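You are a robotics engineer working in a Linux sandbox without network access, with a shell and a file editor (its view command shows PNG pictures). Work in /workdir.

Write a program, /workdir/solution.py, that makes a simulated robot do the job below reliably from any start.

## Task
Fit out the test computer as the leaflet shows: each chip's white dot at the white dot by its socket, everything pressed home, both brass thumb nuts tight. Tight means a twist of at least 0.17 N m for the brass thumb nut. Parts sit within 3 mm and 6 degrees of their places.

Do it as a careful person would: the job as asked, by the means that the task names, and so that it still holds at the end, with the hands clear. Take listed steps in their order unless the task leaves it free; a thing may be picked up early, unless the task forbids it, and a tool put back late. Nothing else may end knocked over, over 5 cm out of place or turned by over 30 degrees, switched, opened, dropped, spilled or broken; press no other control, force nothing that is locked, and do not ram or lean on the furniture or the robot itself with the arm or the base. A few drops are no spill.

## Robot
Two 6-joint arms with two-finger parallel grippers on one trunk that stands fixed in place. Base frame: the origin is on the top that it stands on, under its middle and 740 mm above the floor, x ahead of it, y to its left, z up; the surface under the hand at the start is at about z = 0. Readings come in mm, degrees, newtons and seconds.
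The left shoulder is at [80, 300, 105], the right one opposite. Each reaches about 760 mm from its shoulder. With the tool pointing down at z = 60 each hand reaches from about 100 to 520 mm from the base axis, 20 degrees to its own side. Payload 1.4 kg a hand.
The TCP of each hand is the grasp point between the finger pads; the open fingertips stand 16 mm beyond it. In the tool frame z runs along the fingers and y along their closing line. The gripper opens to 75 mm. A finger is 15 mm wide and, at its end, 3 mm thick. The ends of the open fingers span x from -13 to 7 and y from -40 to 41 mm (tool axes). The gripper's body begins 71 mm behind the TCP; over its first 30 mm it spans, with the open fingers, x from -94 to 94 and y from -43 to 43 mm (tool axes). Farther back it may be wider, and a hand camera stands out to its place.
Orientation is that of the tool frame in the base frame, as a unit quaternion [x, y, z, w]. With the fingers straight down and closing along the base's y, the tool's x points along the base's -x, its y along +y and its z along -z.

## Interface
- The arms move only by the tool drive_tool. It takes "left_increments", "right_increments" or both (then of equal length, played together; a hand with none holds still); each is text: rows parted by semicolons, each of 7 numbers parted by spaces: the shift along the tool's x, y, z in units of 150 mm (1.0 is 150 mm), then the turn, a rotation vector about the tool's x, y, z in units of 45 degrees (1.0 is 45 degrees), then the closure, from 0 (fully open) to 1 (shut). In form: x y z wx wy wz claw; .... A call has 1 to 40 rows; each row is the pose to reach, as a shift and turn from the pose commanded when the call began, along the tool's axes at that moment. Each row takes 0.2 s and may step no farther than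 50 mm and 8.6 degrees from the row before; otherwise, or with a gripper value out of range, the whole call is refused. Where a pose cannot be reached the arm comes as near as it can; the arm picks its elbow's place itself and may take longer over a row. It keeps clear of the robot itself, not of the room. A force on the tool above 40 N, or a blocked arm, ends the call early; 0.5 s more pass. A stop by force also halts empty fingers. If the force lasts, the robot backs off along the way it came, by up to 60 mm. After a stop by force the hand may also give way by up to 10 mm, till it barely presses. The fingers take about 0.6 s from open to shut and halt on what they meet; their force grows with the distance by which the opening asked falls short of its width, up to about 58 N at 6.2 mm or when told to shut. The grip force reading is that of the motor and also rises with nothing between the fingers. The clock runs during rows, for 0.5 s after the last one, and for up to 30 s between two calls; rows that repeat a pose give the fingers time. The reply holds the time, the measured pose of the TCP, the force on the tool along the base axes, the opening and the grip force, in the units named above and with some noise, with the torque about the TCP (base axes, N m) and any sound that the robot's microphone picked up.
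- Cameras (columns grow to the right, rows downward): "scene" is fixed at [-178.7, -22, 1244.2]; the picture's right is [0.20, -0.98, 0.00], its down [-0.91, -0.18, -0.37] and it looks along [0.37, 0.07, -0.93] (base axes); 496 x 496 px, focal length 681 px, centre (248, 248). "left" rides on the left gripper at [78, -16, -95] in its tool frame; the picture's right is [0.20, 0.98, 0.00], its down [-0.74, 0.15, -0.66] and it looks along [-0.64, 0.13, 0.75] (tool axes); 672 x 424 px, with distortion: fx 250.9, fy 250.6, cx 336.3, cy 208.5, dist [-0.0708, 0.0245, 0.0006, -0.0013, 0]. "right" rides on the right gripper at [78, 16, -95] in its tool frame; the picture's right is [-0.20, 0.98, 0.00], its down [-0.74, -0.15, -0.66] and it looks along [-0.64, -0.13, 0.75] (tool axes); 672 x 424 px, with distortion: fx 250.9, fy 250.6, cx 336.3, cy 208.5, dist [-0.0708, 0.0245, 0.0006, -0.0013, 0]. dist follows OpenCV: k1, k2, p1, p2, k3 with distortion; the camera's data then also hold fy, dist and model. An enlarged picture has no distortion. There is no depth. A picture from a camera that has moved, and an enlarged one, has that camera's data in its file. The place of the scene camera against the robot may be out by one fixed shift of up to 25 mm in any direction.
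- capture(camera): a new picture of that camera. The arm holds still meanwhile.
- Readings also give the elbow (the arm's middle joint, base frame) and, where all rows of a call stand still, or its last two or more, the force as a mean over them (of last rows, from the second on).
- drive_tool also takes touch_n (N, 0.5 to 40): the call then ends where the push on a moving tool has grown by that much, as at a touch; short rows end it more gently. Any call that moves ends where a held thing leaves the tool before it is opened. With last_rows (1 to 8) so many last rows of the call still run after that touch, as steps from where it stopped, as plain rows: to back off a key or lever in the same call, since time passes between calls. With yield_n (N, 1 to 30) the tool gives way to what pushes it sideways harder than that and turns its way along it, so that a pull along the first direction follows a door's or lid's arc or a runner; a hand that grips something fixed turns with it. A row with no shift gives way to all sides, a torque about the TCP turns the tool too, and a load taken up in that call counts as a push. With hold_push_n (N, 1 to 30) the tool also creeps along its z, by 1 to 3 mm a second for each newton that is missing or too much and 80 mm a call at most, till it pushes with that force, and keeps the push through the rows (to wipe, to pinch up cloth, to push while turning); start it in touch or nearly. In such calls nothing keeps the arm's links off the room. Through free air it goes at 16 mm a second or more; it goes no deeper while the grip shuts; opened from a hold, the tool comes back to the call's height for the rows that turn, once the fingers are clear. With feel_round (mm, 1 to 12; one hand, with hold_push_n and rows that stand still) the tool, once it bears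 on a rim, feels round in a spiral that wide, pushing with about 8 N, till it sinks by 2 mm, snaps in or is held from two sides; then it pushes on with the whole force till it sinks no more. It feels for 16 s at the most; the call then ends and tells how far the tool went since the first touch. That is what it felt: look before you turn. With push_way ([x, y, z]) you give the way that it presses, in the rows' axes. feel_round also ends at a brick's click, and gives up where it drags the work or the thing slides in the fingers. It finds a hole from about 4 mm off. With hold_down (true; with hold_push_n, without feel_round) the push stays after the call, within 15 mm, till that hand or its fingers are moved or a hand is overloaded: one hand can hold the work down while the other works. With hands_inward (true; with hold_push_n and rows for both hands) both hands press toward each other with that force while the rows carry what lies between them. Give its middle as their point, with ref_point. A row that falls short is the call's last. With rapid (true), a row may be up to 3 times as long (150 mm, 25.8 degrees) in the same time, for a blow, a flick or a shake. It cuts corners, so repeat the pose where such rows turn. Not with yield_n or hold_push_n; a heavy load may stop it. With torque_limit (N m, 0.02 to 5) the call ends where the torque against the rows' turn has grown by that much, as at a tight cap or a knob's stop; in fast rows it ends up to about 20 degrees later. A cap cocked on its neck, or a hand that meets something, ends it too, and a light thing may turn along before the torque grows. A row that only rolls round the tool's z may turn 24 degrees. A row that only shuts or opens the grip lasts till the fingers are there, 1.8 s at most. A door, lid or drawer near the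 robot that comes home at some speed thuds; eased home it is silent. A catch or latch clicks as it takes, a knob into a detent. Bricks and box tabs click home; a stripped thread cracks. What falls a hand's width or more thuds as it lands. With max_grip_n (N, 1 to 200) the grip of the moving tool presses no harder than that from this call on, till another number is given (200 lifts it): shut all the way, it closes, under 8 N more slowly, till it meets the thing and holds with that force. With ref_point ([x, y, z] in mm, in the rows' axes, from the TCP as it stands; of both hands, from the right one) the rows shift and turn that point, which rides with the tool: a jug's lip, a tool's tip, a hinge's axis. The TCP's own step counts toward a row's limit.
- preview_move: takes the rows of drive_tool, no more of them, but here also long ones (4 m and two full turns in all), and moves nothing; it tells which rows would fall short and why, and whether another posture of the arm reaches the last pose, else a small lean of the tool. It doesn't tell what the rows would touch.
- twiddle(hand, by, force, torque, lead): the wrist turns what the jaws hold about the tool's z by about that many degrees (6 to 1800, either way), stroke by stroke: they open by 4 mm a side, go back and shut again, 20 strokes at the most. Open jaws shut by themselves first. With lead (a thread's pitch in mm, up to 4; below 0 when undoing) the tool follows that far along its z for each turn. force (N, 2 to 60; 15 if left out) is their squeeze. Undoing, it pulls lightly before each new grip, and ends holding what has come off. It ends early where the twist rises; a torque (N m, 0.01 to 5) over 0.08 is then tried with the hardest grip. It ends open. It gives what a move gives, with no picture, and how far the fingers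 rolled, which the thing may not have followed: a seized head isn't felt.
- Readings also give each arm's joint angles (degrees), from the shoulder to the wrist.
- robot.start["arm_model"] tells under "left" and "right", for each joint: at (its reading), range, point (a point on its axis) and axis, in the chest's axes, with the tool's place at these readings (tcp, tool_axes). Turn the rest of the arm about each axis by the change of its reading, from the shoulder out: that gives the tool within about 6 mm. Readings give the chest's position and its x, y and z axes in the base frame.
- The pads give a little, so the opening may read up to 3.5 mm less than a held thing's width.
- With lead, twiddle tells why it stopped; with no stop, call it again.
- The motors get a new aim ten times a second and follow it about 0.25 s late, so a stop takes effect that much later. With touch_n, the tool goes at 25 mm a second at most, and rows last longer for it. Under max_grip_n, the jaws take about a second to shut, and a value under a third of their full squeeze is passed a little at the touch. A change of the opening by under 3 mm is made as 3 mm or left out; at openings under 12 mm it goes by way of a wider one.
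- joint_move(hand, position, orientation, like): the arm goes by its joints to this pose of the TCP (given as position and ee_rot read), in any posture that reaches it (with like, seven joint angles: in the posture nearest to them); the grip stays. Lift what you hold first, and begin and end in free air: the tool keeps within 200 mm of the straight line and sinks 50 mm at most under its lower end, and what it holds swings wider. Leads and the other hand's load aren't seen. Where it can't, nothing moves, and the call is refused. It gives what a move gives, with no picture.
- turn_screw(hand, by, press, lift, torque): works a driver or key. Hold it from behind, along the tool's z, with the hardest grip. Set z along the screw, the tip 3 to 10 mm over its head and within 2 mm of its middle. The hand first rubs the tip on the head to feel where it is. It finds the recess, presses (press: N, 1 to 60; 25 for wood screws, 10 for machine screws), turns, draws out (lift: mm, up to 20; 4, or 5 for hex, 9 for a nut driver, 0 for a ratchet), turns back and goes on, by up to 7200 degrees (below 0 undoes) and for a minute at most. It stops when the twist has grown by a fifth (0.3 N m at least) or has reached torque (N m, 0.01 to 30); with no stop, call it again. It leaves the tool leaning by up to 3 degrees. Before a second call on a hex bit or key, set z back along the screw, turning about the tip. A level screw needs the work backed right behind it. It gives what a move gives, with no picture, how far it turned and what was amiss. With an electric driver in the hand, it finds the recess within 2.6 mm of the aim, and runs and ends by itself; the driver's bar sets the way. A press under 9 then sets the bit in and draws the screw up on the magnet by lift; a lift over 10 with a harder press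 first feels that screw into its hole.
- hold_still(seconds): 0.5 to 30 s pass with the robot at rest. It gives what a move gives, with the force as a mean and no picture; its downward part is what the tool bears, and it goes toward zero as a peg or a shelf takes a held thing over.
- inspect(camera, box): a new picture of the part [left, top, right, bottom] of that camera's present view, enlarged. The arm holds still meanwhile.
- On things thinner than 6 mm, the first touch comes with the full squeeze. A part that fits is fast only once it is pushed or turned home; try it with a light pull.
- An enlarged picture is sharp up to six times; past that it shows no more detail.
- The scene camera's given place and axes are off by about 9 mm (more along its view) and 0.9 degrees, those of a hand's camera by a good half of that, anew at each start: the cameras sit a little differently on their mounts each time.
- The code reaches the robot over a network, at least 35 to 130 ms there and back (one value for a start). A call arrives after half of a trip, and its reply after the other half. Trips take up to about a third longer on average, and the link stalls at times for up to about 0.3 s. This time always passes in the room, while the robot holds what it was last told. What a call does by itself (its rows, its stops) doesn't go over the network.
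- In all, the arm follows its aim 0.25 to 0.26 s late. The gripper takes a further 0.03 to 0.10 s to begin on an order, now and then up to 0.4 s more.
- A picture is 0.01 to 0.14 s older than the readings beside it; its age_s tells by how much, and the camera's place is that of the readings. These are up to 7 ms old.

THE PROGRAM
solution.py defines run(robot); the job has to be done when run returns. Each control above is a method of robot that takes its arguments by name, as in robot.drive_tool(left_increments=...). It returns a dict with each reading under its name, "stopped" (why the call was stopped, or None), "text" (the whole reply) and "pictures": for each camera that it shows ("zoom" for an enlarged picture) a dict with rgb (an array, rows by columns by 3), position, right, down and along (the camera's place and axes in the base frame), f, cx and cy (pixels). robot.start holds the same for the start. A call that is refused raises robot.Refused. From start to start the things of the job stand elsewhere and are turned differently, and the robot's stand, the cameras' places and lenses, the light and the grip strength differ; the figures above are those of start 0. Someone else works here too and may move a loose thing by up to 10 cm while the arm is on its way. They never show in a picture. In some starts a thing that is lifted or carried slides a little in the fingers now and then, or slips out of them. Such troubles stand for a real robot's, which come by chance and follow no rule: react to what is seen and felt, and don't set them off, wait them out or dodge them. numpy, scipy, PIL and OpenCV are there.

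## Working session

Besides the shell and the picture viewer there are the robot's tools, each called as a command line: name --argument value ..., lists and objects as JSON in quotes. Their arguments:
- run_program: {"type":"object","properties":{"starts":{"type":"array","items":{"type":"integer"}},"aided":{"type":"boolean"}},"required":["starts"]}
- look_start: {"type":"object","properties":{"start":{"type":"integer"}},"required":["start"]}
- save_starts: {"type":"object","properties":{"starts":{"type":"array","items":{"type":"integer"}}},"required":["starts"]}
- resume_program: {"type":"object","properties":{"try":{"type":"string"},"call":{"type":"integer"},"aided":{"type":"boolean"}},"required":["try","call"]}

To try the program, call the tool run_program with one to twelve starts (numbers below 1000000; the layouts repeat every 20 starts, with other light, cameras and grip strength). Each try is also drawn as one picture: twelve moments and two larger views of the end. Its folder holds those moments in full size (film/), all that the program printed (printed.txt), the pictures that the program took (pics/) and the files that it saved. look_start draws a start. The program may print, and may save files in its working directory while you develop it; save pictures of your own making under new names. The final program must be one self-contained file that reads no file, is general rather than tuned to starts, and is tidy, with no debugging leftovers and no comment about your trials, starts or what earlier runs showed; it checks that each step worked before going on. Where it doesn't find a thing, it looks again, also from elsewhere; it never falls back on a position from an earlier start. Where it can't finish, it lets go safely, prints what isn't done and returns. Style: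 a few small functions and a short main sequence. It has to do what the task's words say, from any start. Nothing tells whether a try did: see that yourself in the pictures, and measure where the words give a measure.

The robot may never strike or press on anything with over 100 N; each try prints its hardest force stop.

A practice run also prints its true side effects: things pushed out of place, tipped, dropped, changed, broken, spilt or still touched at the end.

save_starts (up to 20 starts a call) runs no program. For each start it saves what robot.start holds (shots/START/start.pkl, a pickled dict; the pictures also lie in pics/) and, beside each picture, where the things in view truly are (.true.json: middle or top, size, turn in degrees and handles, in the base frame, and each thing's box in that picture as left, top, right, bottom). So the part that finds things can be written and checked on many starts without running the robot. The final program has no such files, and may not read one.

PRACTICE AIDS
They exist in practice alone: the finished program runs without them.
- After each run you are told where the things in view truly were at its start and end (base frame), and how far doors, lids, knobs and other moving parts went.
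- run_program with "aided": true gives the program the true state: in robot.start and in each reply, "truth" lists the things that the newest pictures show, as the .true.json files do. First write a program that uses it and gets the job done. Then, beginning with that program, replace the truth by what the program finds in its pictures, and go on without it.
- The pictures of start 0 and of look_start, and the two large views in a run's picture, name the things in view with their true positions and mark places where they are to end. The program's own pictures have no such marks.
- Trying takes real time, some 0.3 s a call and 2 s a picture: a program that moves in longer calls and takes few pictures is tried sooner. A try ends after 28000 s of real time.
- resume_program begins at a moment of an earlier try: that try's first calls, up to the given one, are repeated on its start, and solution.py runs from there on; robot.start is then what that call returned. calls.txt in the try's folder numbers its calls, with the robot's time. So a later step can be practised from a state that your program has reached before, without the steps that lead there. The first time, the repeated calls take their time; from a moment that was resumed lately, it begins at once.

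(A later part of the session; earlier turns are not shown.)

View /workdir/v/a.png

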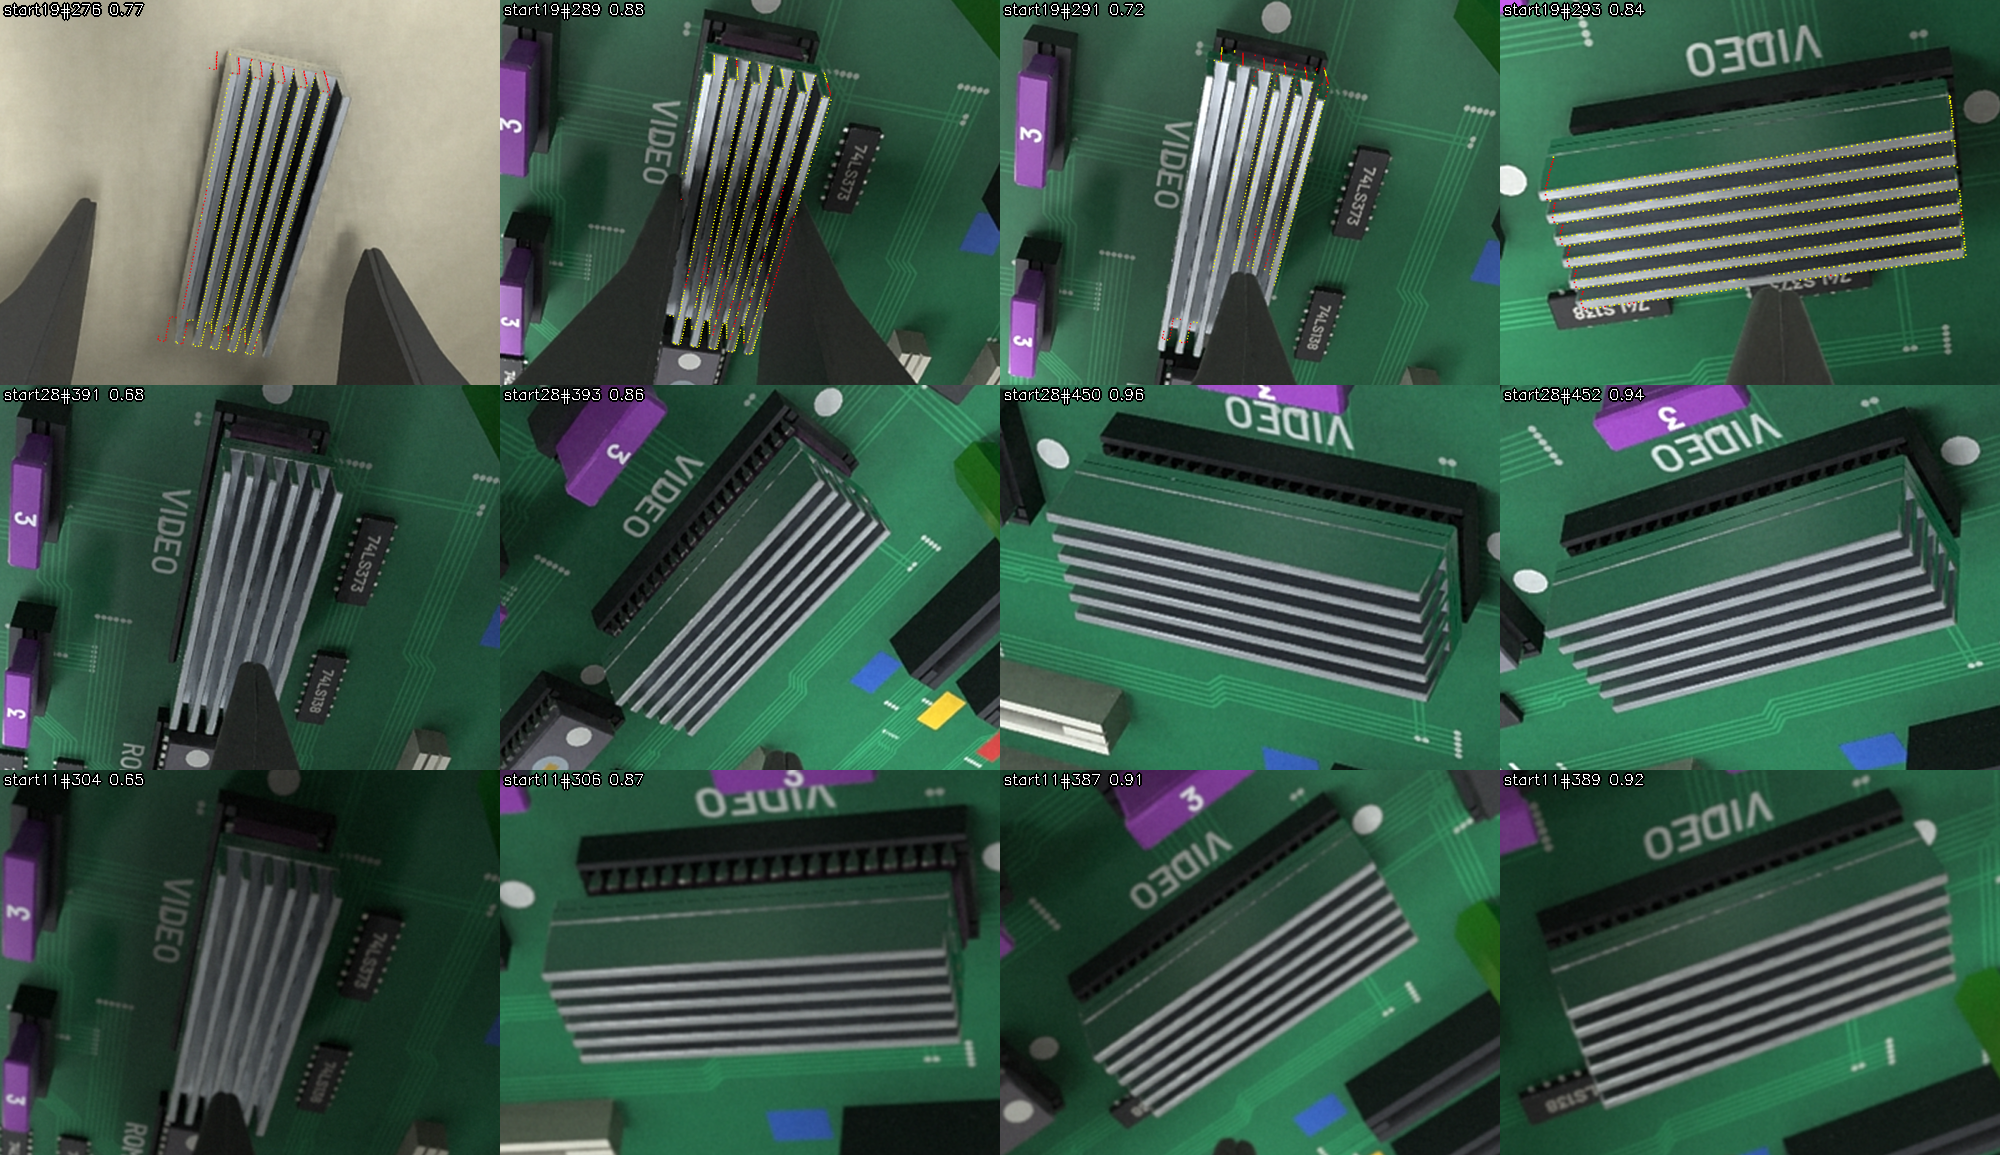

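```bash
cd /workdir && wc -l src/*.py && cat src/a_geom.py src/b_models.py
```

```text
  118 src/a_geom.py
  142 src/b_models.py
  239 src/c_vision.py
  198 src/d_arm.py
  135 src/e_plan.py
  171 src/f_cell.py
  223 src/g_survey.py
  331 src/h_handle.py
  215 src/i_seat.py
  136 src/j_main.py
 1908 total
"""Fits out the test computer: chips, fuses, heat sink, memory, cards, clamp bar and thumb nuts.

Every thing is a small set of coloured convex solids. Poses are found by laying the edges of these
solids over a picture; the same fits calibrate the arms and steer each part into its seat.
Lengths are in mm; poses are 4 x 4 matrices in the base frame, with the table top at z = 0.
"""
import contextlib
import functools
import itertools
from collections import Counter
from dataclasses import dataclass

import cv2
import numpy as np
from numpy.linalg import inv, norm
from scipy.optimize import least_squares
from scipy.spatial import ConvexHull
from scipy.spatial.transform import Rotation


# ---------------------------------------------------------------- poses

def pose(at=(0, 0, 0), turn=(0, 0, 0)):
    """The pose with this origin, turned by this rotation vector (degrees)."""
    matrix = np.eye(4)
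    matrix[:3, :3] = cv2.Rodrigues(np.radians(np.array(turn, float)))[0]
    matrix[:3, 3] = at
    return matrix


def flat(x, y, z=0.0, yaw=0.0):
    return pose((x, y, z), (0, 0, yaw))


def turn_of(matrix):
    return Rotation.from_matrix(matrix[:3, :3]).as_rotvec(degrees=True)


def heading(vector):
    return np.degrees(np.arctan2(vector[1], vector[0]))


def carry(matrix, points):
    return np.asarray(points, float) @ matrix[:3, :3].T + matrix[:3, 3]


def between(a, b, share):
    step = inv(a) @ b
    return a @ pose(share * step[:3, 3], share * turn_of(step))


def raised(matrix, height):
    return flat(0, 0, height) @ matrix


def gap(a, b):
    """Shift and turn from pose a to pose b, along the base axes."""
    return np.r_[b[:3, 3] - a[:3, 3], turn_of(b @ inv(a))]


def nudged(matrix, step):
    """The pose shifted and turned about its own origin, along the base axes."""
    moved = pose(turn=step[3:]) @ matrix
    moved[:3, 3] = matrix[:3, 3] + step[:3]
    return moved


# ---------------------------------------------------------------- shapes

def box(x, y, low, high, length, width, paint):
    return np.array([(x + i * length / 2, y + j * width / 2, z)
                     for i in (-1, 1) for j in (-1, 1) for z in (low, high)]), paint


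def drum(x, y, low, high, across, paint, sides=16):
    angles = np.arange(sides) * 2 * np.pi / sides
    return np.array([(x + across / 2 * np.cos(a), y + across / 2 * np.sin(a), z)
                     for a in angles for z in (low, high)]), paint


class Shape:
    """Convex solids, held as their planes and as points along their edges."""

    def __init__(self, solids, spacing=1.0):
        self.corners = [corners for corners, _ in solids]
        self.paints = np.array([paint for _, paint in solids], float)
        self.bounds = np.array([(c.min(0), c.max(0)) for c in self.corners])
        self.planes, samples = [], []
        for index, corners in enumerate(self.corners):
            hull = ConvexHull(corners)
            self.planes.append(np.unique(hull.equations.round(5), axis=0))
            for facet, side in np.argwhere(hull.neighbors > np.arange(len(hull.neighbors))[:, None]):
                one, other = hull.equations[[facet, hull.neighbors[facet, side]]]
                if one[:3] @ other[:3] < 0.9999:
                    a, b = corners[np.delete(hull.simplices[facet], side)]
                    count = int(norm(b - a) / spacing + 0.6)
                    samples += [np.r_[a + (b - a) * (k + 0.5) / count, (b - a) / norm(b - a), one, other, index]
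                                for k in range(count)]
        samples = np.random.default_rng(0).permutation(samples)
        self.points, self.tangents, self.faces = samples[:, :3], samples[:, 3:6], samples[:, 6:14].reshape(-1, 2, 4)
        self.owner = samples[:, 14].astype(int)


def skin(solids, spacing):
    """Points all over these solids, about that far apart."""
    points = []
    for corners, _ in solids:
        for a, b, c in corners[ConvexHull(corners).simplices]:
            count = int(2 * max(norm(b - a), norm(c - a), norm(c - b)) / spacing) + 1
            points += [a + ((b - a) * i + (c - a) * j) / count for i in range(count + 1) for j in range(count + 1 - i)]
    points = np.array(points)
    return points[np.unique(np.rint(points / spacing), axis=0, return_index=True)[1]]


@dataclass(eq=False)
class Thing:
    shape: Shape
    pose: np.ndarray


# A paint is red, green, blue and shine. Shiny faces may look light or dark; vague ones give no edges.
TABLE, GREEN, BLACK, WHITE = (200, 190, 160, 0), (45, 125, 80, 0), (50, 50, 52, 0), (230, 228, 220, 0)
GREY, SLATE, MAUVE, PLUM = (165, 168, 172, 0), (85, 92, 105, 0), (108, 102, 106, 0), (108, 68, 96, 0)
RED, YELLOW, BLUE, VIOLET = (180, 50, 45, 0), (205, 165, 45, 0), (54, 78, 145, 0), (145, 60, 165, 0)
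BRASS, STEEL, VAGUE = (170, 125, 40, 1), (170, 170, 168, 1), (np.nan, np.nan, np.nan, 0)

PCB = 13.6
SOCKETS = [(-88, -38, 53), (-16, -38, 53), (46, -38, 38), (97, -38, 38), (-92, -78, 33)]
POSTS = [(-55, 95), (-55, -3)]
BOARD = Shape(
    [box(0, 0, 12, PCB, 246, 202, GREEN), box(0, 0, 0, 8, 254, 210, SLATE)]
    + [box(x, y, PCB, 18.7, length, 19.4, BLACK) for x, y, length in SOCKETS]
    + [drum(x - length / 2 - 3.8, y, PCB, PCB + 0.1, 5.2, WHITE) for x, y, length in SOCKETS]
    + [box(x, -76, PCB, 23, 22, 8, BLACK) for x in (-26, 16)]
    + [box(68, 14 + 24 * k, PCB, 21.5, 92.3, 7.6, WHITE) for k in range(4)]
    + [box(-55, 20 + 26 * k, PCB, 25.4, 78, 9, BLACK) for k in range(3)]
    + [box(-8, 20 + 26 * k, PCB, PCB + 0.1, 10, 8, colour) for k, colour in enumerate((BLUE, YELLOW, RED))]
    + [box(x, y, PCB, 16, 19, 6, BLACK) for x, y in
       ((-100, -12), (-18, -14), (14, -14), (52, -14), (92, -14), (56, -66), (56, -80))]
    + [drum(x, y, PCB, 25, 8, BLUE) for x, y in ((88, -68), (102, -68), (95, -82))]
    + [drum(*post, PCB, 86, 10, (120, 115, 35, 1), 6) for post in POSTS]
    + [drum(*post, 86, 101, 5.8, STEEL) for post in POSTS], 1.2)

WALL, LEAFLET, NEIGHBOUR = -420, 203, 385
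ROOM = Shape([box(WALL - 200, 0, -1, 900, 400, 1600, WHITE), box(NEIGHBOUR + 300, 30, 0, 55, 600, 400, WHITE)]
             + [box(0, LEAFLET + 200 + 10 * k, 0, 19 * (k + 1), 440, 400, WHITE) for k in range(15)], 100)
STANDS = Shape([drum(0, 0, 0, 90, 96, BLACK), drum(0, 0, 0, 900, 56, BLACK)] + [box(58, y, 0, 3, 72, 200, BLACK) for y in (-300, 300)]
               + [drum(60, y, 0, 140, 84, BLACK) for y in (-300, 300)], 100)

# Cuts through a finger, from its tip up: z, front and back x, inner y, outer y at the front and at the back.
FINGER_CUTS = [(16, 7, -5.4, 0, 2.9, 2.3), (-10.6, 6.8, -29.2, 0.8, 7.7, 2.3),
               (-49.9, 6.8, -65.7, 3.3, 24, 24), (-60, 5.1, -97, 4.7, 24.1, 24.1)]


def finger(side):
    cuts = [[(front, side * inner, z), (back, side * inner, z), (front, side * thick, z), (back, side * thin, z)]
            for z, front, back, inner, thick, thin in FINGER_CUTS]
    return [(np.array(low + high), BLACK) for low, high in zip(cuts, cuts[1:])]


PALM = [box(-42, 0, -100, -66, 106, 92, VAGUE)]
WRIST = [drum(-44, 0, -170, -100, 60, BLACK, 8), box(40, 0, -126, -112, 110, 44, BLACK), box(82, 0, -127, -82, 36, 68, BLACK)]
ROUNDING = pose((0.8, 0, 0.8))    # the hand's own camera sees the rounded fingertips this much short
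FINGERS = {side: Shape(finger(side)) for side in (-1, 1)}
PALM_SHAPE = Shape([box(-42, 0, -100, -57, 112, 140, VAGUE)], 20)
CLUTTER = Shape([box(0, -60, 0, 28, 800, 520, GREY), box(255, 30, 0, 78, 210, 260, GREY)], 100)

TRAY = Shape([box(0, 4, 0, 6, 123, 201, GREY)] + [box(0, -71 + 45 * k, 6, 14, 120, 12.4, BLACK) for k in range(3)]
             + [box(x, 63, 6, 13, 22, 7, GREY) for x in (-28, 28)], 1.5)
RACK = Shape([box(0, 0, 0, 6, 124, 223, GREY)] + [box(0, -95 + 28 * k, 6, 15, 96, 8, GREY) for k in range(4)]
             + [box(0, 25 + 34 * k, 6, 21, 108, 10, GREY) for k in range(3)], 1.5)


@dataclass(eq=False)
class Kind:
    """A kind of part, standing on z = 0; it is gripped across y."""
    name: str
    solids: list
    bite: float             # height of the fingertips when it is gripped
    depth: float = 0.0      # how far it sinks into its seat
    offsets: tuple = (0,)   # where along x it may be gripped
    turns: tuple = (0,)     # the ways round it may go
    push: float = 3.0       # the force that takes it home
    home: float = 1.0       # how far it may then seem to stand out

    def __post_init__(self):
        self.shape, self.skin = Shape(self.solids, 0.7), skin(self.solids, 2.5)
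        self.height = self.shape.bounds[:, 1, 2].max()
        gripped = self.shape.bounds[self.shape.bounds[:, 1, 2] > self.bite, :, :2].reshape(-1, 2)
        (self.length, self.width), self.middle = np.ptp(gripped, axis=0), (gripped.min(0) + gripped.max(0)) / 2


def chip(name, length, top, paint, *marks):
    solids = [box(0, 0, 2.5, top, length, 13.7, paint), drum(3.4 - length / 2, 0, top, top + 0.05, 5.2, WHITE), *marks]
    pins = [box(0, y, 0, 6, length - 1.5, 1, VAGUE) for y in (-7.4, 7.4)]
    return Kind(name, solids + pins, 3.4, 2.5, (0, -length / 5, length / 5), push=18, home=1.8)


def card(name, paint):
    chips = [box(x, -2.1, z - 4.4, z + 4.4, length, 2.6, VAGUE)
             for x, z, length in ((-26, 39, 34), (21, 39, 19), (-30, 23, 19), (-2, 23, 19), (28, 23, 24))]
    solids = [box(0, 0, 7.2, 68, 100, 1.6, paint), box(0, 0, 0, 7.2, 68, 1.6, VAGUE)]
    return Kind(name, solids + chips, 50, 7.2, (0, -15, 15, -30, 30), push=26, home=2.5)


def rounded(length, width, radius, height, paint):
    corners = [drum(i * (length / 2 - radius), j * (width / 2 - radius), 0, height, 2 * radius, paint)[0] for i in (-1, 1) for j in (-1, 1)]
    return np.concatenate(corners), paint


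PROCESSOR, VIDEO = chip("processor", 50.6, 7.6, BLACK), chip("video chip", 50.6, 7.6, PLUM)
ROM = chip("ROM", 35.3, 7.6, MAUVE, drum(-4.1, 0, 7.6, 7.65, 7.5, (165, 180, 190, 0)))
CLOCK = chip("clock chip", 30.2, 12.6, BLUE)
CHIPS = PROCESSOR, VIDEO, ROM, CLOCK
FUSE = Kind("fuse", [box(0, 0, 6.4, 16.7, 4.1, 18, VIOLET), box(0, 0, 16.7, 18.7, 5.1, 19.1, VIOLET)]
            + [box(0, y, 0, 6.4, 0.7, 5.4, STEEL) for y in (-4.9, 4.9)], 15, 6.4, turns=(0, 180), push=20, home=2.4)
FUSE_HEAD = flat(0, 0, 17.7)
LIE = pose((0, 0, 2.55), (0, -87.2, 0)) @ inv(FUSE_HEAD)
LYING_FUSE = Kind("fuse", [(carry(LIE, corners), paint) for corners, paint in FUSE.solids], 0.3)
SINK = Kind("heat sink", [box(0, 0, 3.7, 4.9, 53.7, 19, STEEL), box(0, 0, 0, 3.7, 53.8, 19.1, VAGUE)]
            + [box(0, 3.52 * (k - 2.5), 4.9, 12.9, 53.7, 1.4, STEEL) for k in range(6)], 3, 1.6, (0, -10, 10, -19, 19), (0, 180), 18, 1.2)
MEMORY = Kind("memory module", [box(0, 0, 5.2, 24.5, 89, 1.3, GREEN), box(0, 0, 0, 5.2, 74, 1.3, VAGUE)]
              + [box(10.64 * (k - 3.5), -1.9, 9.4, 22.4, 7.5, 2.5, BLACK) for k in range(8)], 13, 5.2, (0, -15, 15), push=22, home=2.5)
CARDS = card("red card", RED), card("yellow card", YELLOW), card("blue card", BLUE)
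BAR = Kind("clamp bar", [rounded(118, 18, 4, 7.8, BLACK)] + [drum(x, 0, 7.8, 7.85, 7, (90, 85, 70, 1)) for x in (-49, 49)],
           1.5, 15, (0, -15, 15), (0, 180), home=4)
NUT = Kind("thumb nut", [drum(0, 0, 4.7, 13, 22.4, BRASS, 24), drum(0, 0, 0, 4.7, 11.4, BRASS), drum(0, 0, 13, 13.05, 6.4, (60, 45, 20, 1))],
           4.5, 7, turns=tuple(range(0, 360, 20)))

FUSE_PLACES = [flat(x, -76, 16.3, 90) for x in (-26, 16)]
# What goes where on the board, in the leaflet's order.
SEATS = ([(kind, flat(x, y, 16.2)) for kind, (x, y, _) in zip((PROCESSOR, VIDEO, ROM, ROM, CLOCK), SOCKETS)]
         + [(FUSE, place) for place in FUSE_PLACES] + [(SINK, flat(-16, -38, 22.3))]
         + [(MEMORY, flat(68, 14 + 24 * k, 16.3)) for k in (3, 2, 1, 0)]
         + [(kind, flat(-55, 72 - 26 * k, 18.2)) for k, kind in enumerate(CARDS)]
         + [(BAR, flat(-55, 46, 86.4, 90))] + [(NUT, flat(*post, 94.2)) for post in POSTS])

# Where parts may stand in the holders.
STRIPS = [flat(x, -71 + 45 * k, 11.5, turn) for k in range(3) for x in (-36, -12, 12, 36) for turn in (0, 180)]
MEMORY_SLOTS = [pose((0, -95 + 28 * k, 7.5), (2, 0, 0)) for k in range(4)]
CARD_SLOTS = [pose((0, 25 + 34 * k, 7.5), (1.5, 0, 0)) for k in range(3)]
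STOCK = {TRAY: list(itertools.product(CHIPS, STRIPS)),
         RACK: [*itertools.product([MEMORY], MEMORY_SLOTS), *itertools.product(CARDS, CARD_SLOTS)]}
PLAY = {TRAY: (5, 0.5, 0.1, 0.2, 0.2, 1), RACK: (0.7, 0.3, 0.1, 1, 0.1, 0.3)}
COVER = {TRAY: Shape([box(x, y, 14, 19, length, 16, VAGUE) for x, y, length in ((-40, -71, 36), (33, -71, 50), (-34, -26, 36), (34, -26, 30), (-8, 19, 50))], 20),
         RACK: Shape([(carry(slot, kind.shape.corners[0]), VAGUE) for kind, slot in STOCK[RACK]], 20)}


@dataclass(eq=False)
class Part:
    kind: Kind
    pose: np.ndarray
    holder: Thing = None            # tray or rack, or the board once it is seated
    seen_from: np.ndarray = None    # the camera's place, as long as it has been seen from there only
    in_hand: np.ndarray = None
    grip: np.ndarray = None         # the tool's pose on it when it was last let go

    @property
    def shape(self):
        return self.kind.shape
```

```bash
cd /workdir && cat src/c_vision.py src/d_arm.py
```

```text
# ---------------------------------------------------------------- seeing

DARK = 20.0


class Picture:
    """A picture without distortion, with the pose of its camera (x right, y down, z along the view)."""

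    def __init__(self, data, tint=1.0):
        self.rgb, self.f = data["rgb"], data["f"]
        self.centre = np.array([data["cx"], data["cy"]]) - 0.5
        self.size = np.array(self.rgb.shape[1::-1])
        self.pose = pose(data["position"])
        self.pose[:3, :3] = Rotation.from_matrix(np.array([data["right"], data["down"], data["along"]]).T).as_matrix()
        self.given = self.pose
        self.log = np.log(cv2.GaussianBlur((self.rgb / tint).astype(np.float32), (0, 0), 0.8) + DARK)

    def pixels(self, points):
        local = carry(inv(self.pose), points)
        return self.f * local[..., :2] / np.maximum(local[..., 2:], 1) + self.centre

    def rays(self, pixels):
        return np.c_[(pixels - self.centre) / self.f, np.ones(len(pixels))] @ self.pose[:3, :3].T

    def holds(self, pixels, margin=3):
        return np.all((pixels > margin) & (pixels < self.size - margin), axis=-1)

    def sample(self, pixels):
        return cv2.remap(self.log, pixels.astype(np.float32), None, cv2.INTER_LINEAR, borderMode=cv2.BORDER_REPLICATE)

    def frame(self, points):
        """A box of the picture's own proportions round these points, which shows up to 4.5 pixels a millimetre."""
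        pixels = np.clip(self.pixels(points), 0, self.size)
        least = max(self.f / norm(np.mean(points, 0) - self.pose[:3, 3]) / 4.5, 1 / 6)
        span = self.size * min(max(*(np.ptp(pixels, axis=0) + 16) / self.size, least), 1)
        corner = np.clip((pixels.min(0) + pixels.max(0) - span) / 2, 0, self.size - span)
        return [int(value) for value in (*corner, *(corner + span))]


def cast(picture, pixels, things):
    """Depth, expected colour and shine, and number of the thing that shows at each pixel (-1 for the table)."""
    rays, eye = picture.rays(pixels), picture.pose[:3, 3]
    depth, paint, seen = np.full(len(rays), 1e4), np.tile(np.array(TABLE, float), (len(rays), 1)), np.full(len(rays), -1)
    for number, thing in enumerate(things):
        shape, local, origin = thing.shape, rays @ thing.pose[:3, :3], carry(inv(thing.pose), eye)
        middles, radii = shape.bounds.mean(1) - origin, norm(np.ptp(shape.bounds, axis=1), axis=1) / 2
        near = (middles @ local.T) ** 2 >= np.outer((middles ** 2).sum(1) - radii ** 2, (local ** 2).sum(1))
        for index in np.flatnonzero(near.any(1)):
            rows, planes = np.flatnonzero(near[index]), shape.planes[index]
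            slope = local[rows] @ planes[:, :3].T + 1e-12
            reach = -(planes[:, :3] @ origin + planes[:, 3]) / slope
            enter = np.where(slope < 0, reach, -np.inf)
            first, face = enter.max(1), enter.argmax(1)
            hit = (first > 0) & (first < np.where(slope > 0, reach, np.inf).min(1)) & (first < depth[rows])
            depth[rows[hit]], seen[rows[hit]], paint[rows[hit]] = first[hit], number, shape.paints[index]
            paint[rows[hit], :3] *= 0.55 + 0.45 * np.clip(planes[face[hit], :3] @ thing.pose[2, :3], 0, 1)[:, None]
    return depth, paint, seen


@dataclass
class Edges:
    """Edge points that ought to show: place, direction, the log colours on their two sides, whether they shine,
    and their worth, which is greater where few others run the same way."""
    points: np.ndarray
    tangents: np.ndarray
    before: np.ndarray
    after: np.ndarray
    shiny: np.ndarray
    source: np.ndarray
    worth: np.ndarray


def across(picture, points, tangents):
    pixels = picture.pixels(points)
    along = picture.pixels(points + 0.1 * tangents) - pixels
    return pixels, along[:, ::-1] * [1, -1] / (norm(along, axis=1, keepdims=True) + 1e-9)


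def visible_edges(picture, things, others, most=500):
    points, tangents, source = [], [], []
    for number, thing in enumerate(things):
        shape, eye = thing.shape, carry(inv(thing.pose), picture.pose[:3, 3])
        placed = carry(thing.pose, shape.points)
        rows = np.flatnonzero(((shape.faces @ np.r_[eye, 1]).max(1) > 0) & picture.holds(picture.pixels(placed), 6))
        points.append(placed[rows])
        tangents.append(shape.tangents[rows] @ thing.pose[:3, :3].T)
        source.append(np.c_[np.full(len(rows), number), rows])
    keep = slice(None, None, sum(map(len, points)) // (3 * most) + 1)
    points, tangents, source = (np.concatenate(part)[keep] for part in (points, tangents, source))
    pixels, normals = across(picture, points, tangents)
    depth, paint, _ = cast(picture, np.concatenate([pixels + k * normals for k in (-2.5, -0.3, 0.3, 2.5)]), things + others)
    depth, colour, shiny = depth.reshape(4, -1), np.log(paint[:, :3] + DARK).reshape(4, -1, 3), paint[:, 3].reshape(4, -1).any(0)
    own = carry(inv(picture.pose), points)[:, 2]
    clean = (norm(colour[0] - colour[1], axis=1) < 0.25) & (norm(colour[2] - colour[3], axis=1) < 0.25)
    stands_out = norm(colour[2] - colour[1], axis=1) > np.where(shiny, 0.1, 0.4)
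    shown = (depth[1:3].min(0) > own * (1 - 2 / picture.f) - 0.3) & clean & stands_out
    worth = ((normals[shown] @ normals[shown].T) ** 8).sum(1) ** -0.5
    return Edges(points[shown], tangents[shown], colour[1, shown], colour[2, shown], shiny[shown], source[shown],
                 worth * len(worth) / max(worth.sum(), 1e-9))


def hue(log_colour):
    return log_colour - log_colour.mean(-1, keepdims=True)


def edge_evidence(picture, edges, points, tangents, reach):
    """For each edge point: how well each step across it, out to reach pixels, looks like that edge."""
    pixels, normals = across(picture, points, tangents)
    strip = picture.sample(pixels[:, None] + normals[:, None] * np.arange(-reach - 3, reach + 4)[:, None])
    step = (edges.after - edges.before).astype(np.float32)
    step = hue(step) + (step - hue(step)) / (1 + (norm(hue(step), axis=1, keepdims=True) / 0.6) ** 4)
    size, plain, hues = norm(step, axis=1, keepdims=True), np.exp(strip), hue(strip)
    slope, jump = (np.where(edges.shiny[:, None], norm(change, axis=2), np.einsum("nsc,nc->ns", change, step / size))
                   for change in (plain[:, 3:-1] - plain[:, 1:-3], strip[:, 5:-1] - strip[:, 1:-5]))
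    wrong = (((hues[:, :-6] - hue(edges.before)[:, None]) ** 2).sum(2) + ((hues[:, 6:] - hue(edges.after)[:, None]) ** 2).sum(2))
    left, middle, right = slope[:, :-2], slope[:, 1:-1], slope[:, 2:]
    peak = (middle > left) & (middle >= right) & (middle > 0)
    offset = np.arange(-reach, reach + 1) + (left - right) / np.minimum(2 * (left - 2 * middle + right), -1e-6)
    strength = np.clip(jump / np.clip(0.5 * size, 0.25, 0.5), 0, 1) ** 2 * np.exp(-wrong / 0.3) * peak
    return pixels, normals, np.where(peak, offset, 0), strength


def best_shift(picture, edges, reach):
    """The shift in the picture, within reach pixels, at which the most edges are met."""
    _, normals, _, strength = edge_evidence(picture, edges, edges.points, edges.tangents, int(1.5 * reach) + 2)
    strength = cv2.dilate(strength.astype(np.float32), np.ones((1, 3 + 2 * (reach // 12)), np.uint8))
    steps = np.linspace(-reach, reach, min(2 * reach + 1, 25))
    shifts = np.array(list(itertools.product(steps, steps)))
    columns = np.rint(normals @ shifts.T).astype(int) + strength.shape[1] // 2
    votes = edges.worth @ np.take_along_axis(strength, columns, 1) * (1 - 0.1 * norm(shifts, axis=1) / reach)
    return shifts[votes.argmax()]


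@dataclass
class Fit:
    """A motion, the share of the edges that are then met, their number, and the motion's inverse covariance."""
    motion: np.ndarray
    score: float = 0.0
    count: int = 0
    weight: np.ndarray = None


def refine(picture, things, others, doubt, frame, step):
    """One descent of fit, from this step on."""
    prior, reach = np.diag(1 / doubt ** 2), 40
    for stage, span in enumerate((40, 12, 16, 10, 7, 5, 4, 3, 3, 2, 2)):
        if stage and span > reach:
            continue
        motion = frame @ pose(step[:3], step[3:]) @ inv(frame)
        if stage in (0, 1, 7):
            edges, base = visible_edges(picture, [Thing(t.shape, motion @ t.pose) for t in things], others), inv(motion)
            if len(edges.points) < 12:
                return Fit(np.eye(4))
        points, tangents = carry(motion @ base, edges.points), edges.tangents @ (motion @ base)[:3, :3].T
        normals, local = across(picture, points, tangents)[1], carry(inv(picture.pose), points)
        pull = np.c_[normals, -(normals * local[:, :2]).sum(1) / local[:, 2]] * picture.f / local[:, 2:]
        pull = pull @ picture.pose[:3, :3].T @ frame[:3, :3]
        slopes = np.c_[pull, np.radians(np.cross(carry(inv(frame), points) - step[:3], pull))]
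        if stage == 0:
            reach = int(np.clip(2.5 * np.percentile(norm(slopes * doubt, axis=1), 80), 4, 40))
        if stage < 2:
            span = min(span, reach)
            offset, strength = normals @ best_shift(picture, edges, span), np.ones(len(points))
        else:
            _, _, offset, strength = edge_evidence(picture, edges, points, tangents, span)
            choice = (strength * np.exp(-0.5 * (offset / (0.7 * span)) ** 2)).argmax(1)[:, None]
            offset, strength = (np.take_along_axis(a, choice, 1)[:, 0] for a in (offset, strength))
        change = np.zeros(6)
        for _ in range(4):
            miss = offset - slopes @ change
            trust = edges.worth * strength / (1 + (miss / (0.3 * span)) ** 2) ** (1 if span > 3 else 2) * min(1, 60 / len(miss)) / (0.25 * span) ** 2
            weight = slopes.T @ (slopes * trust[:, None])
            change = np.linalg.solve(weight + prior, slopes.T @ (offset * trust) - prior @ step)
        step = step + change
    score = np.mean(edges.worth * (strength > 0.2) * (abs(miss) < 1.4)) - 0.002 * step @ prior @ step
    return Fit(frame @ pose(step[:3], step[3:]) @ inv(frame), score, len(miss), weight)


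def fit(picture, things, others, doubt, frame=None, tries=1, enough=0.75):
    """The motion that lays things, as one body, over the picture; others may hide them or show behind them.

    doubt holds how far they may be off, in mm and degrees along the axes of frame (the first one's pose).
    """
    frame, doubt, best = things[0].pose if frame is None else frame, np.array(doubt, float), Fit(np.eye(4))
    for kick in np.random.default_rng(0).normal(size=(tries, 6)) * (np.arange(tries) > 0)[:, None]:
        best = max(best, refine(picture, things, others, doubt, frame, kick * doubt), key=lambda found: found.score)
        if best.score > enough:
            break
    return best


def likeness(log_colours, paint, spread=0.25):
    """From 0 to 1: how well these colours can be that paint, in light or shade."""
    difference = log_colours - np.log(np.array(paint[:3], np.float32) + DARK)
    return np.exp(-0.5 * ((hue(difference) ** 2).sum(-1) / spread ** 2 + (difference.mean(-1) / (0.7 + paint[3])) ** 2))


def right_colour(picture, part, others):
    """Whether the top of a part's body shows, and looks more like its own paint than like that of a similar part."""
    low, high = part.shape.bounds[0]
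    spots = low + (high - low) * np.random.default_rng(0).uniform((0.1, 0.1, 0.7), (0.9, 0.9, 1), (150, 3))
    pixels = picture.pixels(carry(part.pose, spots))
    shown = (cast(picture, pixels, [part] + others)[2] == 0) & picture.holds(pixels)
    if shown.mean() < 0.6:
        return False
    similar = [part.kind] + [kind for family in (CHIPS, CARDS) if part.kind in family for kind in family]
    paints = np.log(np.array([kind.shape.paints[0, :3] for kind in similar]) + DARK)
    misses = norm(hue(np.median(picture.sample(pixels[None, shown])[0], axis=0) - paints), axis=1)
    return misses[0] < misses.min() + 0.04


def spot(picture, shape, around, span, step, turn=90):
    """Likely places of a shape, best first, within span and turn of a pose: where a patch of the size
    and colour of its first solid stands out from what lies on its four sides."""
    (low, high), grid = shape.bounds[0], np.arange(-span, span, step)
    size = np.rint((high - low)[:2] / step / 2).astype(int) * 2 + 1
    rim = max(size.min() // 8 * 2 + 1, 3)
    lattice = np.stack([*np.meshgrid(grid, grid), np.full((len(grid),) * 2, min(high[2] + 5, shape.bounds[..., 2].max()))], -1)
    pixels = picture.pixels(carry(around, lattice))
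    colours = picture.sample(pixels)
    like = likeness(colours, shape.paints[0])
    like = np.where(picture.holds(pixels, 1), like / (like + 3 * likeness(colours, TABLE, 0.07) + 0.3), 0.3).astype(np.float32)
    yaws, scores = np.arange(-turn, turn, np.clip(240 / size.max(), 4, 20)), []
    for yaw in yaws:
        swivel = cv2.getRotationMatrix2D((span / step,) * 2, yaw, 1)
        turned, sides = cv2.warpAffine(like, swivel, like.shape), []
        for axis, patch in ((1, (rim, size[1])), (0, (size[0], rim))):
            beside, reach = cv2.blur(turned, patch), (size[1 - axis] + rim) // 2 + 1
            sides += [np.roll(beside, k, axis) for k in (-reach, reach)]
        score = cv2.blur(turned, size) - 0.3 * np.max(sides, 0) - 0.7 * np.mean(sides, 0)
        scores.append(cv2.warpAffine(score, swivel, like.shape, flags=cv2.WARP_INVERSE_MAP | cv2.INTER_LINEAR))
    best = np.max(scores, 0)
    while best.max() > 0:
        peak = np.unravel_index(best.argmax(), best.shape)
        yaw = yaws[np.argmax([score[peak] for score in scores])]
        yield best[peak], around @ flat(*lattice[peak][:2], 0, yaw) @ flat(*-(low + high)[:2] / 2)
        best[norm(lattice - lattice[peak], axis=2) < 0.7 * step * np.sqrt(size.prod())] = 0


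# ---------------------------------------------------------------- the arms

class Trouble(Exception):
    """A step did not work."""


class Lost(Trouble):
    """A thing is not where it was thought to be."""

    def __init__(self, thing):
        super().__init__(f"the {thing.kind.name if isinstance(thing, Part) else 'board, tray or rack'} is not where it was")
        self.thing = thing


SHOULDER, UPPER_ARM, FOREARM, ELBOW_BEND, WRIST_DROP, HAND = (20, 105), 264.0, 252.3, 13.72, 73.9, (44.05, 0, 166.1)
JOINTS = [0, 1, 3, 4, 5, 6]
OPENING = 75.0
FRICTION = np.array([0.17, 0.33, 0.25, 0.25, 0.3, 0.2])
STIFFNESS = np.array([85, 85, 85, 10, 10, 10]) * 1e3


def reachable(joints):
    if np.isnan(joints).any():
        raise Trouble("a place is out of reach")
    return joints


class Arm:
    """An arm with its hand camera. Poses that go in and out are true ones, as far as it is calibrated."""

    def __init__(self, robot, side):
        self.robot, self.side = robot, side
        model = robot.start["arm_model"][side]
        self.foot = complex(*model["point"][0][:2])
        self.limits = np.array(model["range"])[JOINTS]
        self.offsets, self.camera_error, self.calibrated = np.zeros(6), np.eye(4), False
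        self.opening, self.held, self.held_width = OPENING, None, 0.0
        self.lag, self.tint, self.drift = np.zeros(6), 1.0, np.eye(4)
        self.read(robot.start)
        self.told = self.forward(self.joints)
        self.lens = Picture(robot.start["pictures"][side])
        self.nominal_mount = inv(self.told) @ self.lens.pose

    def links(self, joints):
        """Elbow, wrist, centre of the hand's joints and the motor beside it, for each set of joint angles."""
        swing, upper, fore, pitch = np.radians(np.moveaxis(joints, -1, 0)[:4])
        spans = [UPPER_ARM * np.exp(1j * upper), FOREARM * np.exp(1j * (upper + fore - np.radians(ELBOW_BEND))),
                 WRIST_DROP * np.exp(1j * (upper + fore + pitch)), -65j * np.exp(1j * (upper + fore + pitch))]
        plane = SHOULDER[1] + 1j * SHOULDER[0] + np.cumsum(spans, 0)
        ground = self.foot + plane.imag * np.exp(-1j * swing)
        return np.stack([ground.real, ground.imag, plane.real], -1)

    def forward(self, joints):
        q = np.reshape(joints, (-1, 6))
        turn = (Rotation.from_euler("ZY", np.c_[-q[:, 0], q[:, 1:4].sum(1)], degrees=True)
                * Rotation.from_euler("XZ", np.c_[90 - q[:, 4], -q[:, 5]], degrees=True))
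        tools = np.tile(np.eye(4), (len(q), 1, 1))
        tools[:, :3, :3], tools[:, :3, 3] = turn.as_matrix(), self.links(q)[2] + turn.apply(HAND)
        return tools.reshape(np.shape(joints)[:-1] + (4, 4))

    def inverse(self, tools):
        """Joint angles for each tool pose; NaN where it is too far away."""
        t = np.reshape(tools, (-1, 4, 4))
        centre = t[:, :3, 3] - t[:, :3, :3] @ HAND
        ground = centre[:, 0] + 1j * centre[:, 1] - self.foot
        turn = Rotation.from_rotvec(np.outer(-np.angle(ground), (0, 0, 1))) * Rotation.from_matrix(t[:, :3, :3])
        pitch, yaw, roll = turn.as_euler("YXZ").T
        pitch %= 2 * np.pi
        span = centre[:, 2] - SHOULDER[1] + 1j * (abs(ground) - SHOULDER[0]) - WRIST_DROP * np.exp(1j * pitch)
        with np.errstate(invalid="ignore"):
            bend = np.arccos((abs(span) ** 2 - UPPER_ARM ** 2 - FOREARM ** 2) / (2 * UPPER_ARM * FOREARM))
            upper = np.angle(span / (UPPER_ARM + FOREARM * np.exp(1j * bend)))
        q = np.degrees([-np.angle(ground), upper, bend, pitch - upper - bend, -yaw, -roll]).T
        return (q + (0, 0, ELBOW_BEND, -ELBOW_BEND, 90, 0)).reshape(np.shape(tools)[:-2] + (6,))

    def slack(self, joints):
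        """Degrees left to the nearest limit, for true joint angles."""
        read = joints - self.offsets
        left = np.minimum(read - self.limits[:, 0], self.limits[:, 1] - read).min(-1)
        return np.nan_to_num(np.minimum(left, joints[..., 2] - 2 * ELBOW_BEND), nan=-90)

    @property
    def tool(self):
        return self.drift @ self.forward(self.joints + self.offsets)

    def aim(self, tool):
        """What the motors read when the tool truly has this pose, near the present one."""
        return reachable(self.inverse(inv(self.drift) @ tool)) - self.offsets

    @property
    def mount(self):
        return self.nominal_mount @ self.camera_error

    def read(self, reply):
        tool = pose(reply[f"{self.side}_position"], Rotation.from_quat(reply[f"{self.side}_ee_rot"]).as_rotvec(degrees=True))
        self.joints, self.width = self.inverse(tool), reply[f"{self.side}_grip_width"]
        self.force, self.reply = np.array(reply[f"{self.side}_force"]), reply
        self.twist = reply[f"{self.side}_wrist_torque"][2]

    def drive(self, path, **options):
        """Plays a path of joint angles, as the motors read them. Tells whether it ran to its end."""
        tools = self.forward(np.array(path))
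        for first in range(0, len(tools), 40):
            steps = inv(self.told) @ tools[first:first + 40]
            rows = [np.r_[step[:3, 3] / 150, turn_of(step) / 45, 1 - self.opening / OPENING] for step in steps]
            text = ";".join(" ".join(f"{value:.5f}" for value in row) for row in rows)
            self.read(self.robot.drive_tool(**{f"{self.side}_increments": text}, **options))
            stopped = self.reply["stopped"] or "out of reach" in self.reply["text"]
            self.told = self.forward(self.joints) if stopped else self.told @ steps[-1]
            if self.held and self.width < 0.7 * self.held_width - 0.35:
                part, self.held = self.held, None
                raise Lost(part)
            if stopped:
                return False
        return True

    def sweep(self, stops, stride=35.0):
        """Rows that go by the joints from the present command through these stops, with a pause at each."""
        path = [self.inverse(self.told)]
        for stop in stops:
            for count in itertools.count(1):
                rows = np.linspace(path[-1], stop, count + 1)
                tools = self.forward(rows)
                turns = Rotation.from_matrix((inv(tools[:-1]) @ tools[1:])[:, :3, :3]).magnitude()
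                if norm(np.diff(tools[:, :3, 3], axis=0), axis=1).max() < stride and np.degrees(turns.max()) < 7.5:
                    break
            path += [*rows[1:], stop]
        return path[1:]

    def slide(self, shift, stride=4.0):
        """Moves the command in a straight line by this shift."""
        count = int(norm(shift) / stride) + 1
        line = [pose(np.multiply(shift, k / count)) @ self.told for k in [*range(1, count + 1), count]]
        return self.drive(reachable(self.inverse(line)))

    def strain(self, joints, force, point):
        """By how much each joint has to be told beyond its place to push down with this force at this point of the tool."""
        heights = (self.forward(joints + self.offsets + np.r_[np.zeros((1, 6)), 1e-3 * np.eye(6)]) @ np.r_[point, 1])[:, 2]
        return np.degrees(np.degrees((heights[0] - heights[1:]) / 1e-3) * force / STIFFNESS)

    def follow(self, tools, force=0):
        """Goes through these poses, which lie near the present one and near each other, bearing down with this force."""
        stops = [stop + self.lag + self.strain(stop, force, (0, 0, 10)) for stop in self.aim(np.array(tools))]
        return self.drive(self.sweep(stops[:1], 4) + [*stops[1:], stops[-1]])

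    def press(self, force, point):
        """Pushes straight down at this point of the tool, and eases off again."""
        rest = self.inverse(self.told)
        self.drive(self.sweep([rest + self.strain(self.joints, force, point)], 4))
        self.drive(self.sweep([rest], 10))

    def grip(self, opening, force=200):
        self.opening = float(np.clip(opening, 0, OPENING))
        self.drive([self.inverse(self.told)] * 6, max_grip_n=force)

    def settle(self, tool, points=((0, 0, 16),), within=0.6, tries=5, rise=5):
        """Comes down onto a pose, again and again till these points of the tool are within so much of their places.

        Each joint always arrives from the same side, so that its friction can be made up for."""
        goal = self.aim(tool)
        lifted = self.aim(raised(tool, rise)) - goal
        side = np.where(lifted > (0.05, 0.2, 0.05, 0.05, 0.05, 0.05), 1, -1)
        run_up = side * np.maximum(abs(lifted), 2 * FRICTION + (0.2, 0.6, 0.4, 0.3, 0.2, 0.2))
        for attempt in range(tries):
            aim = goal + self.lag - side * FRICTION
            if not self.drive(self.sweep([aim + run_up]) + [aim + run_up * share for share in (0.6, 0.3, 0.1, 0, 0)]):
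                raise Trouble("the hand met something")
            self.lag = np.clip(self.lag + 0.6 * (goal - self.joints), -1.5, 1.5)
            miss = carry(self.tool, points) - carry(tool, points)
            if norm(miss * (1, 1, 0.4), axis=1).max() < within * (1 + 0.1 * attempt):
                return

    def look(self, points):
        """An enlarged picture of these points."""
        self.lens.pose = self.tool @ self.mount
        return self.true_view(self.robot.inspect(camera=self.side, box=self.lens.frame(points))["pictures"]["zoom"])

    def glance(self, joints, points):
        """An enlarged picture of these points from a posture nearby, to which the way is clear."""
        rest = self.inverse(self.told)
        self.drive(self.sweep([joints - self.offsets]))
        picture = self.look(points)
        self.drive(self.sweep([rest]))
        return picture

    def true_view(self, data):
        picture = Picture(data, self.tint)
        picture.pose = self.tool @ inv(self.forward(self.joints)) @ picture.given @ self.camera_error
        return picture

    def fingers(self, tool):
        return [Thing(FINGERS[side], tool @ flat(0, side * max(self.width, 0) / 2)) for side in (-1, 1)]

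    def hand(self, picture):
        tool = picture.pose @ inv(self.mount)
        return self.fingers(tool) + [Thing(PALM_SHAPE, tool)]
```

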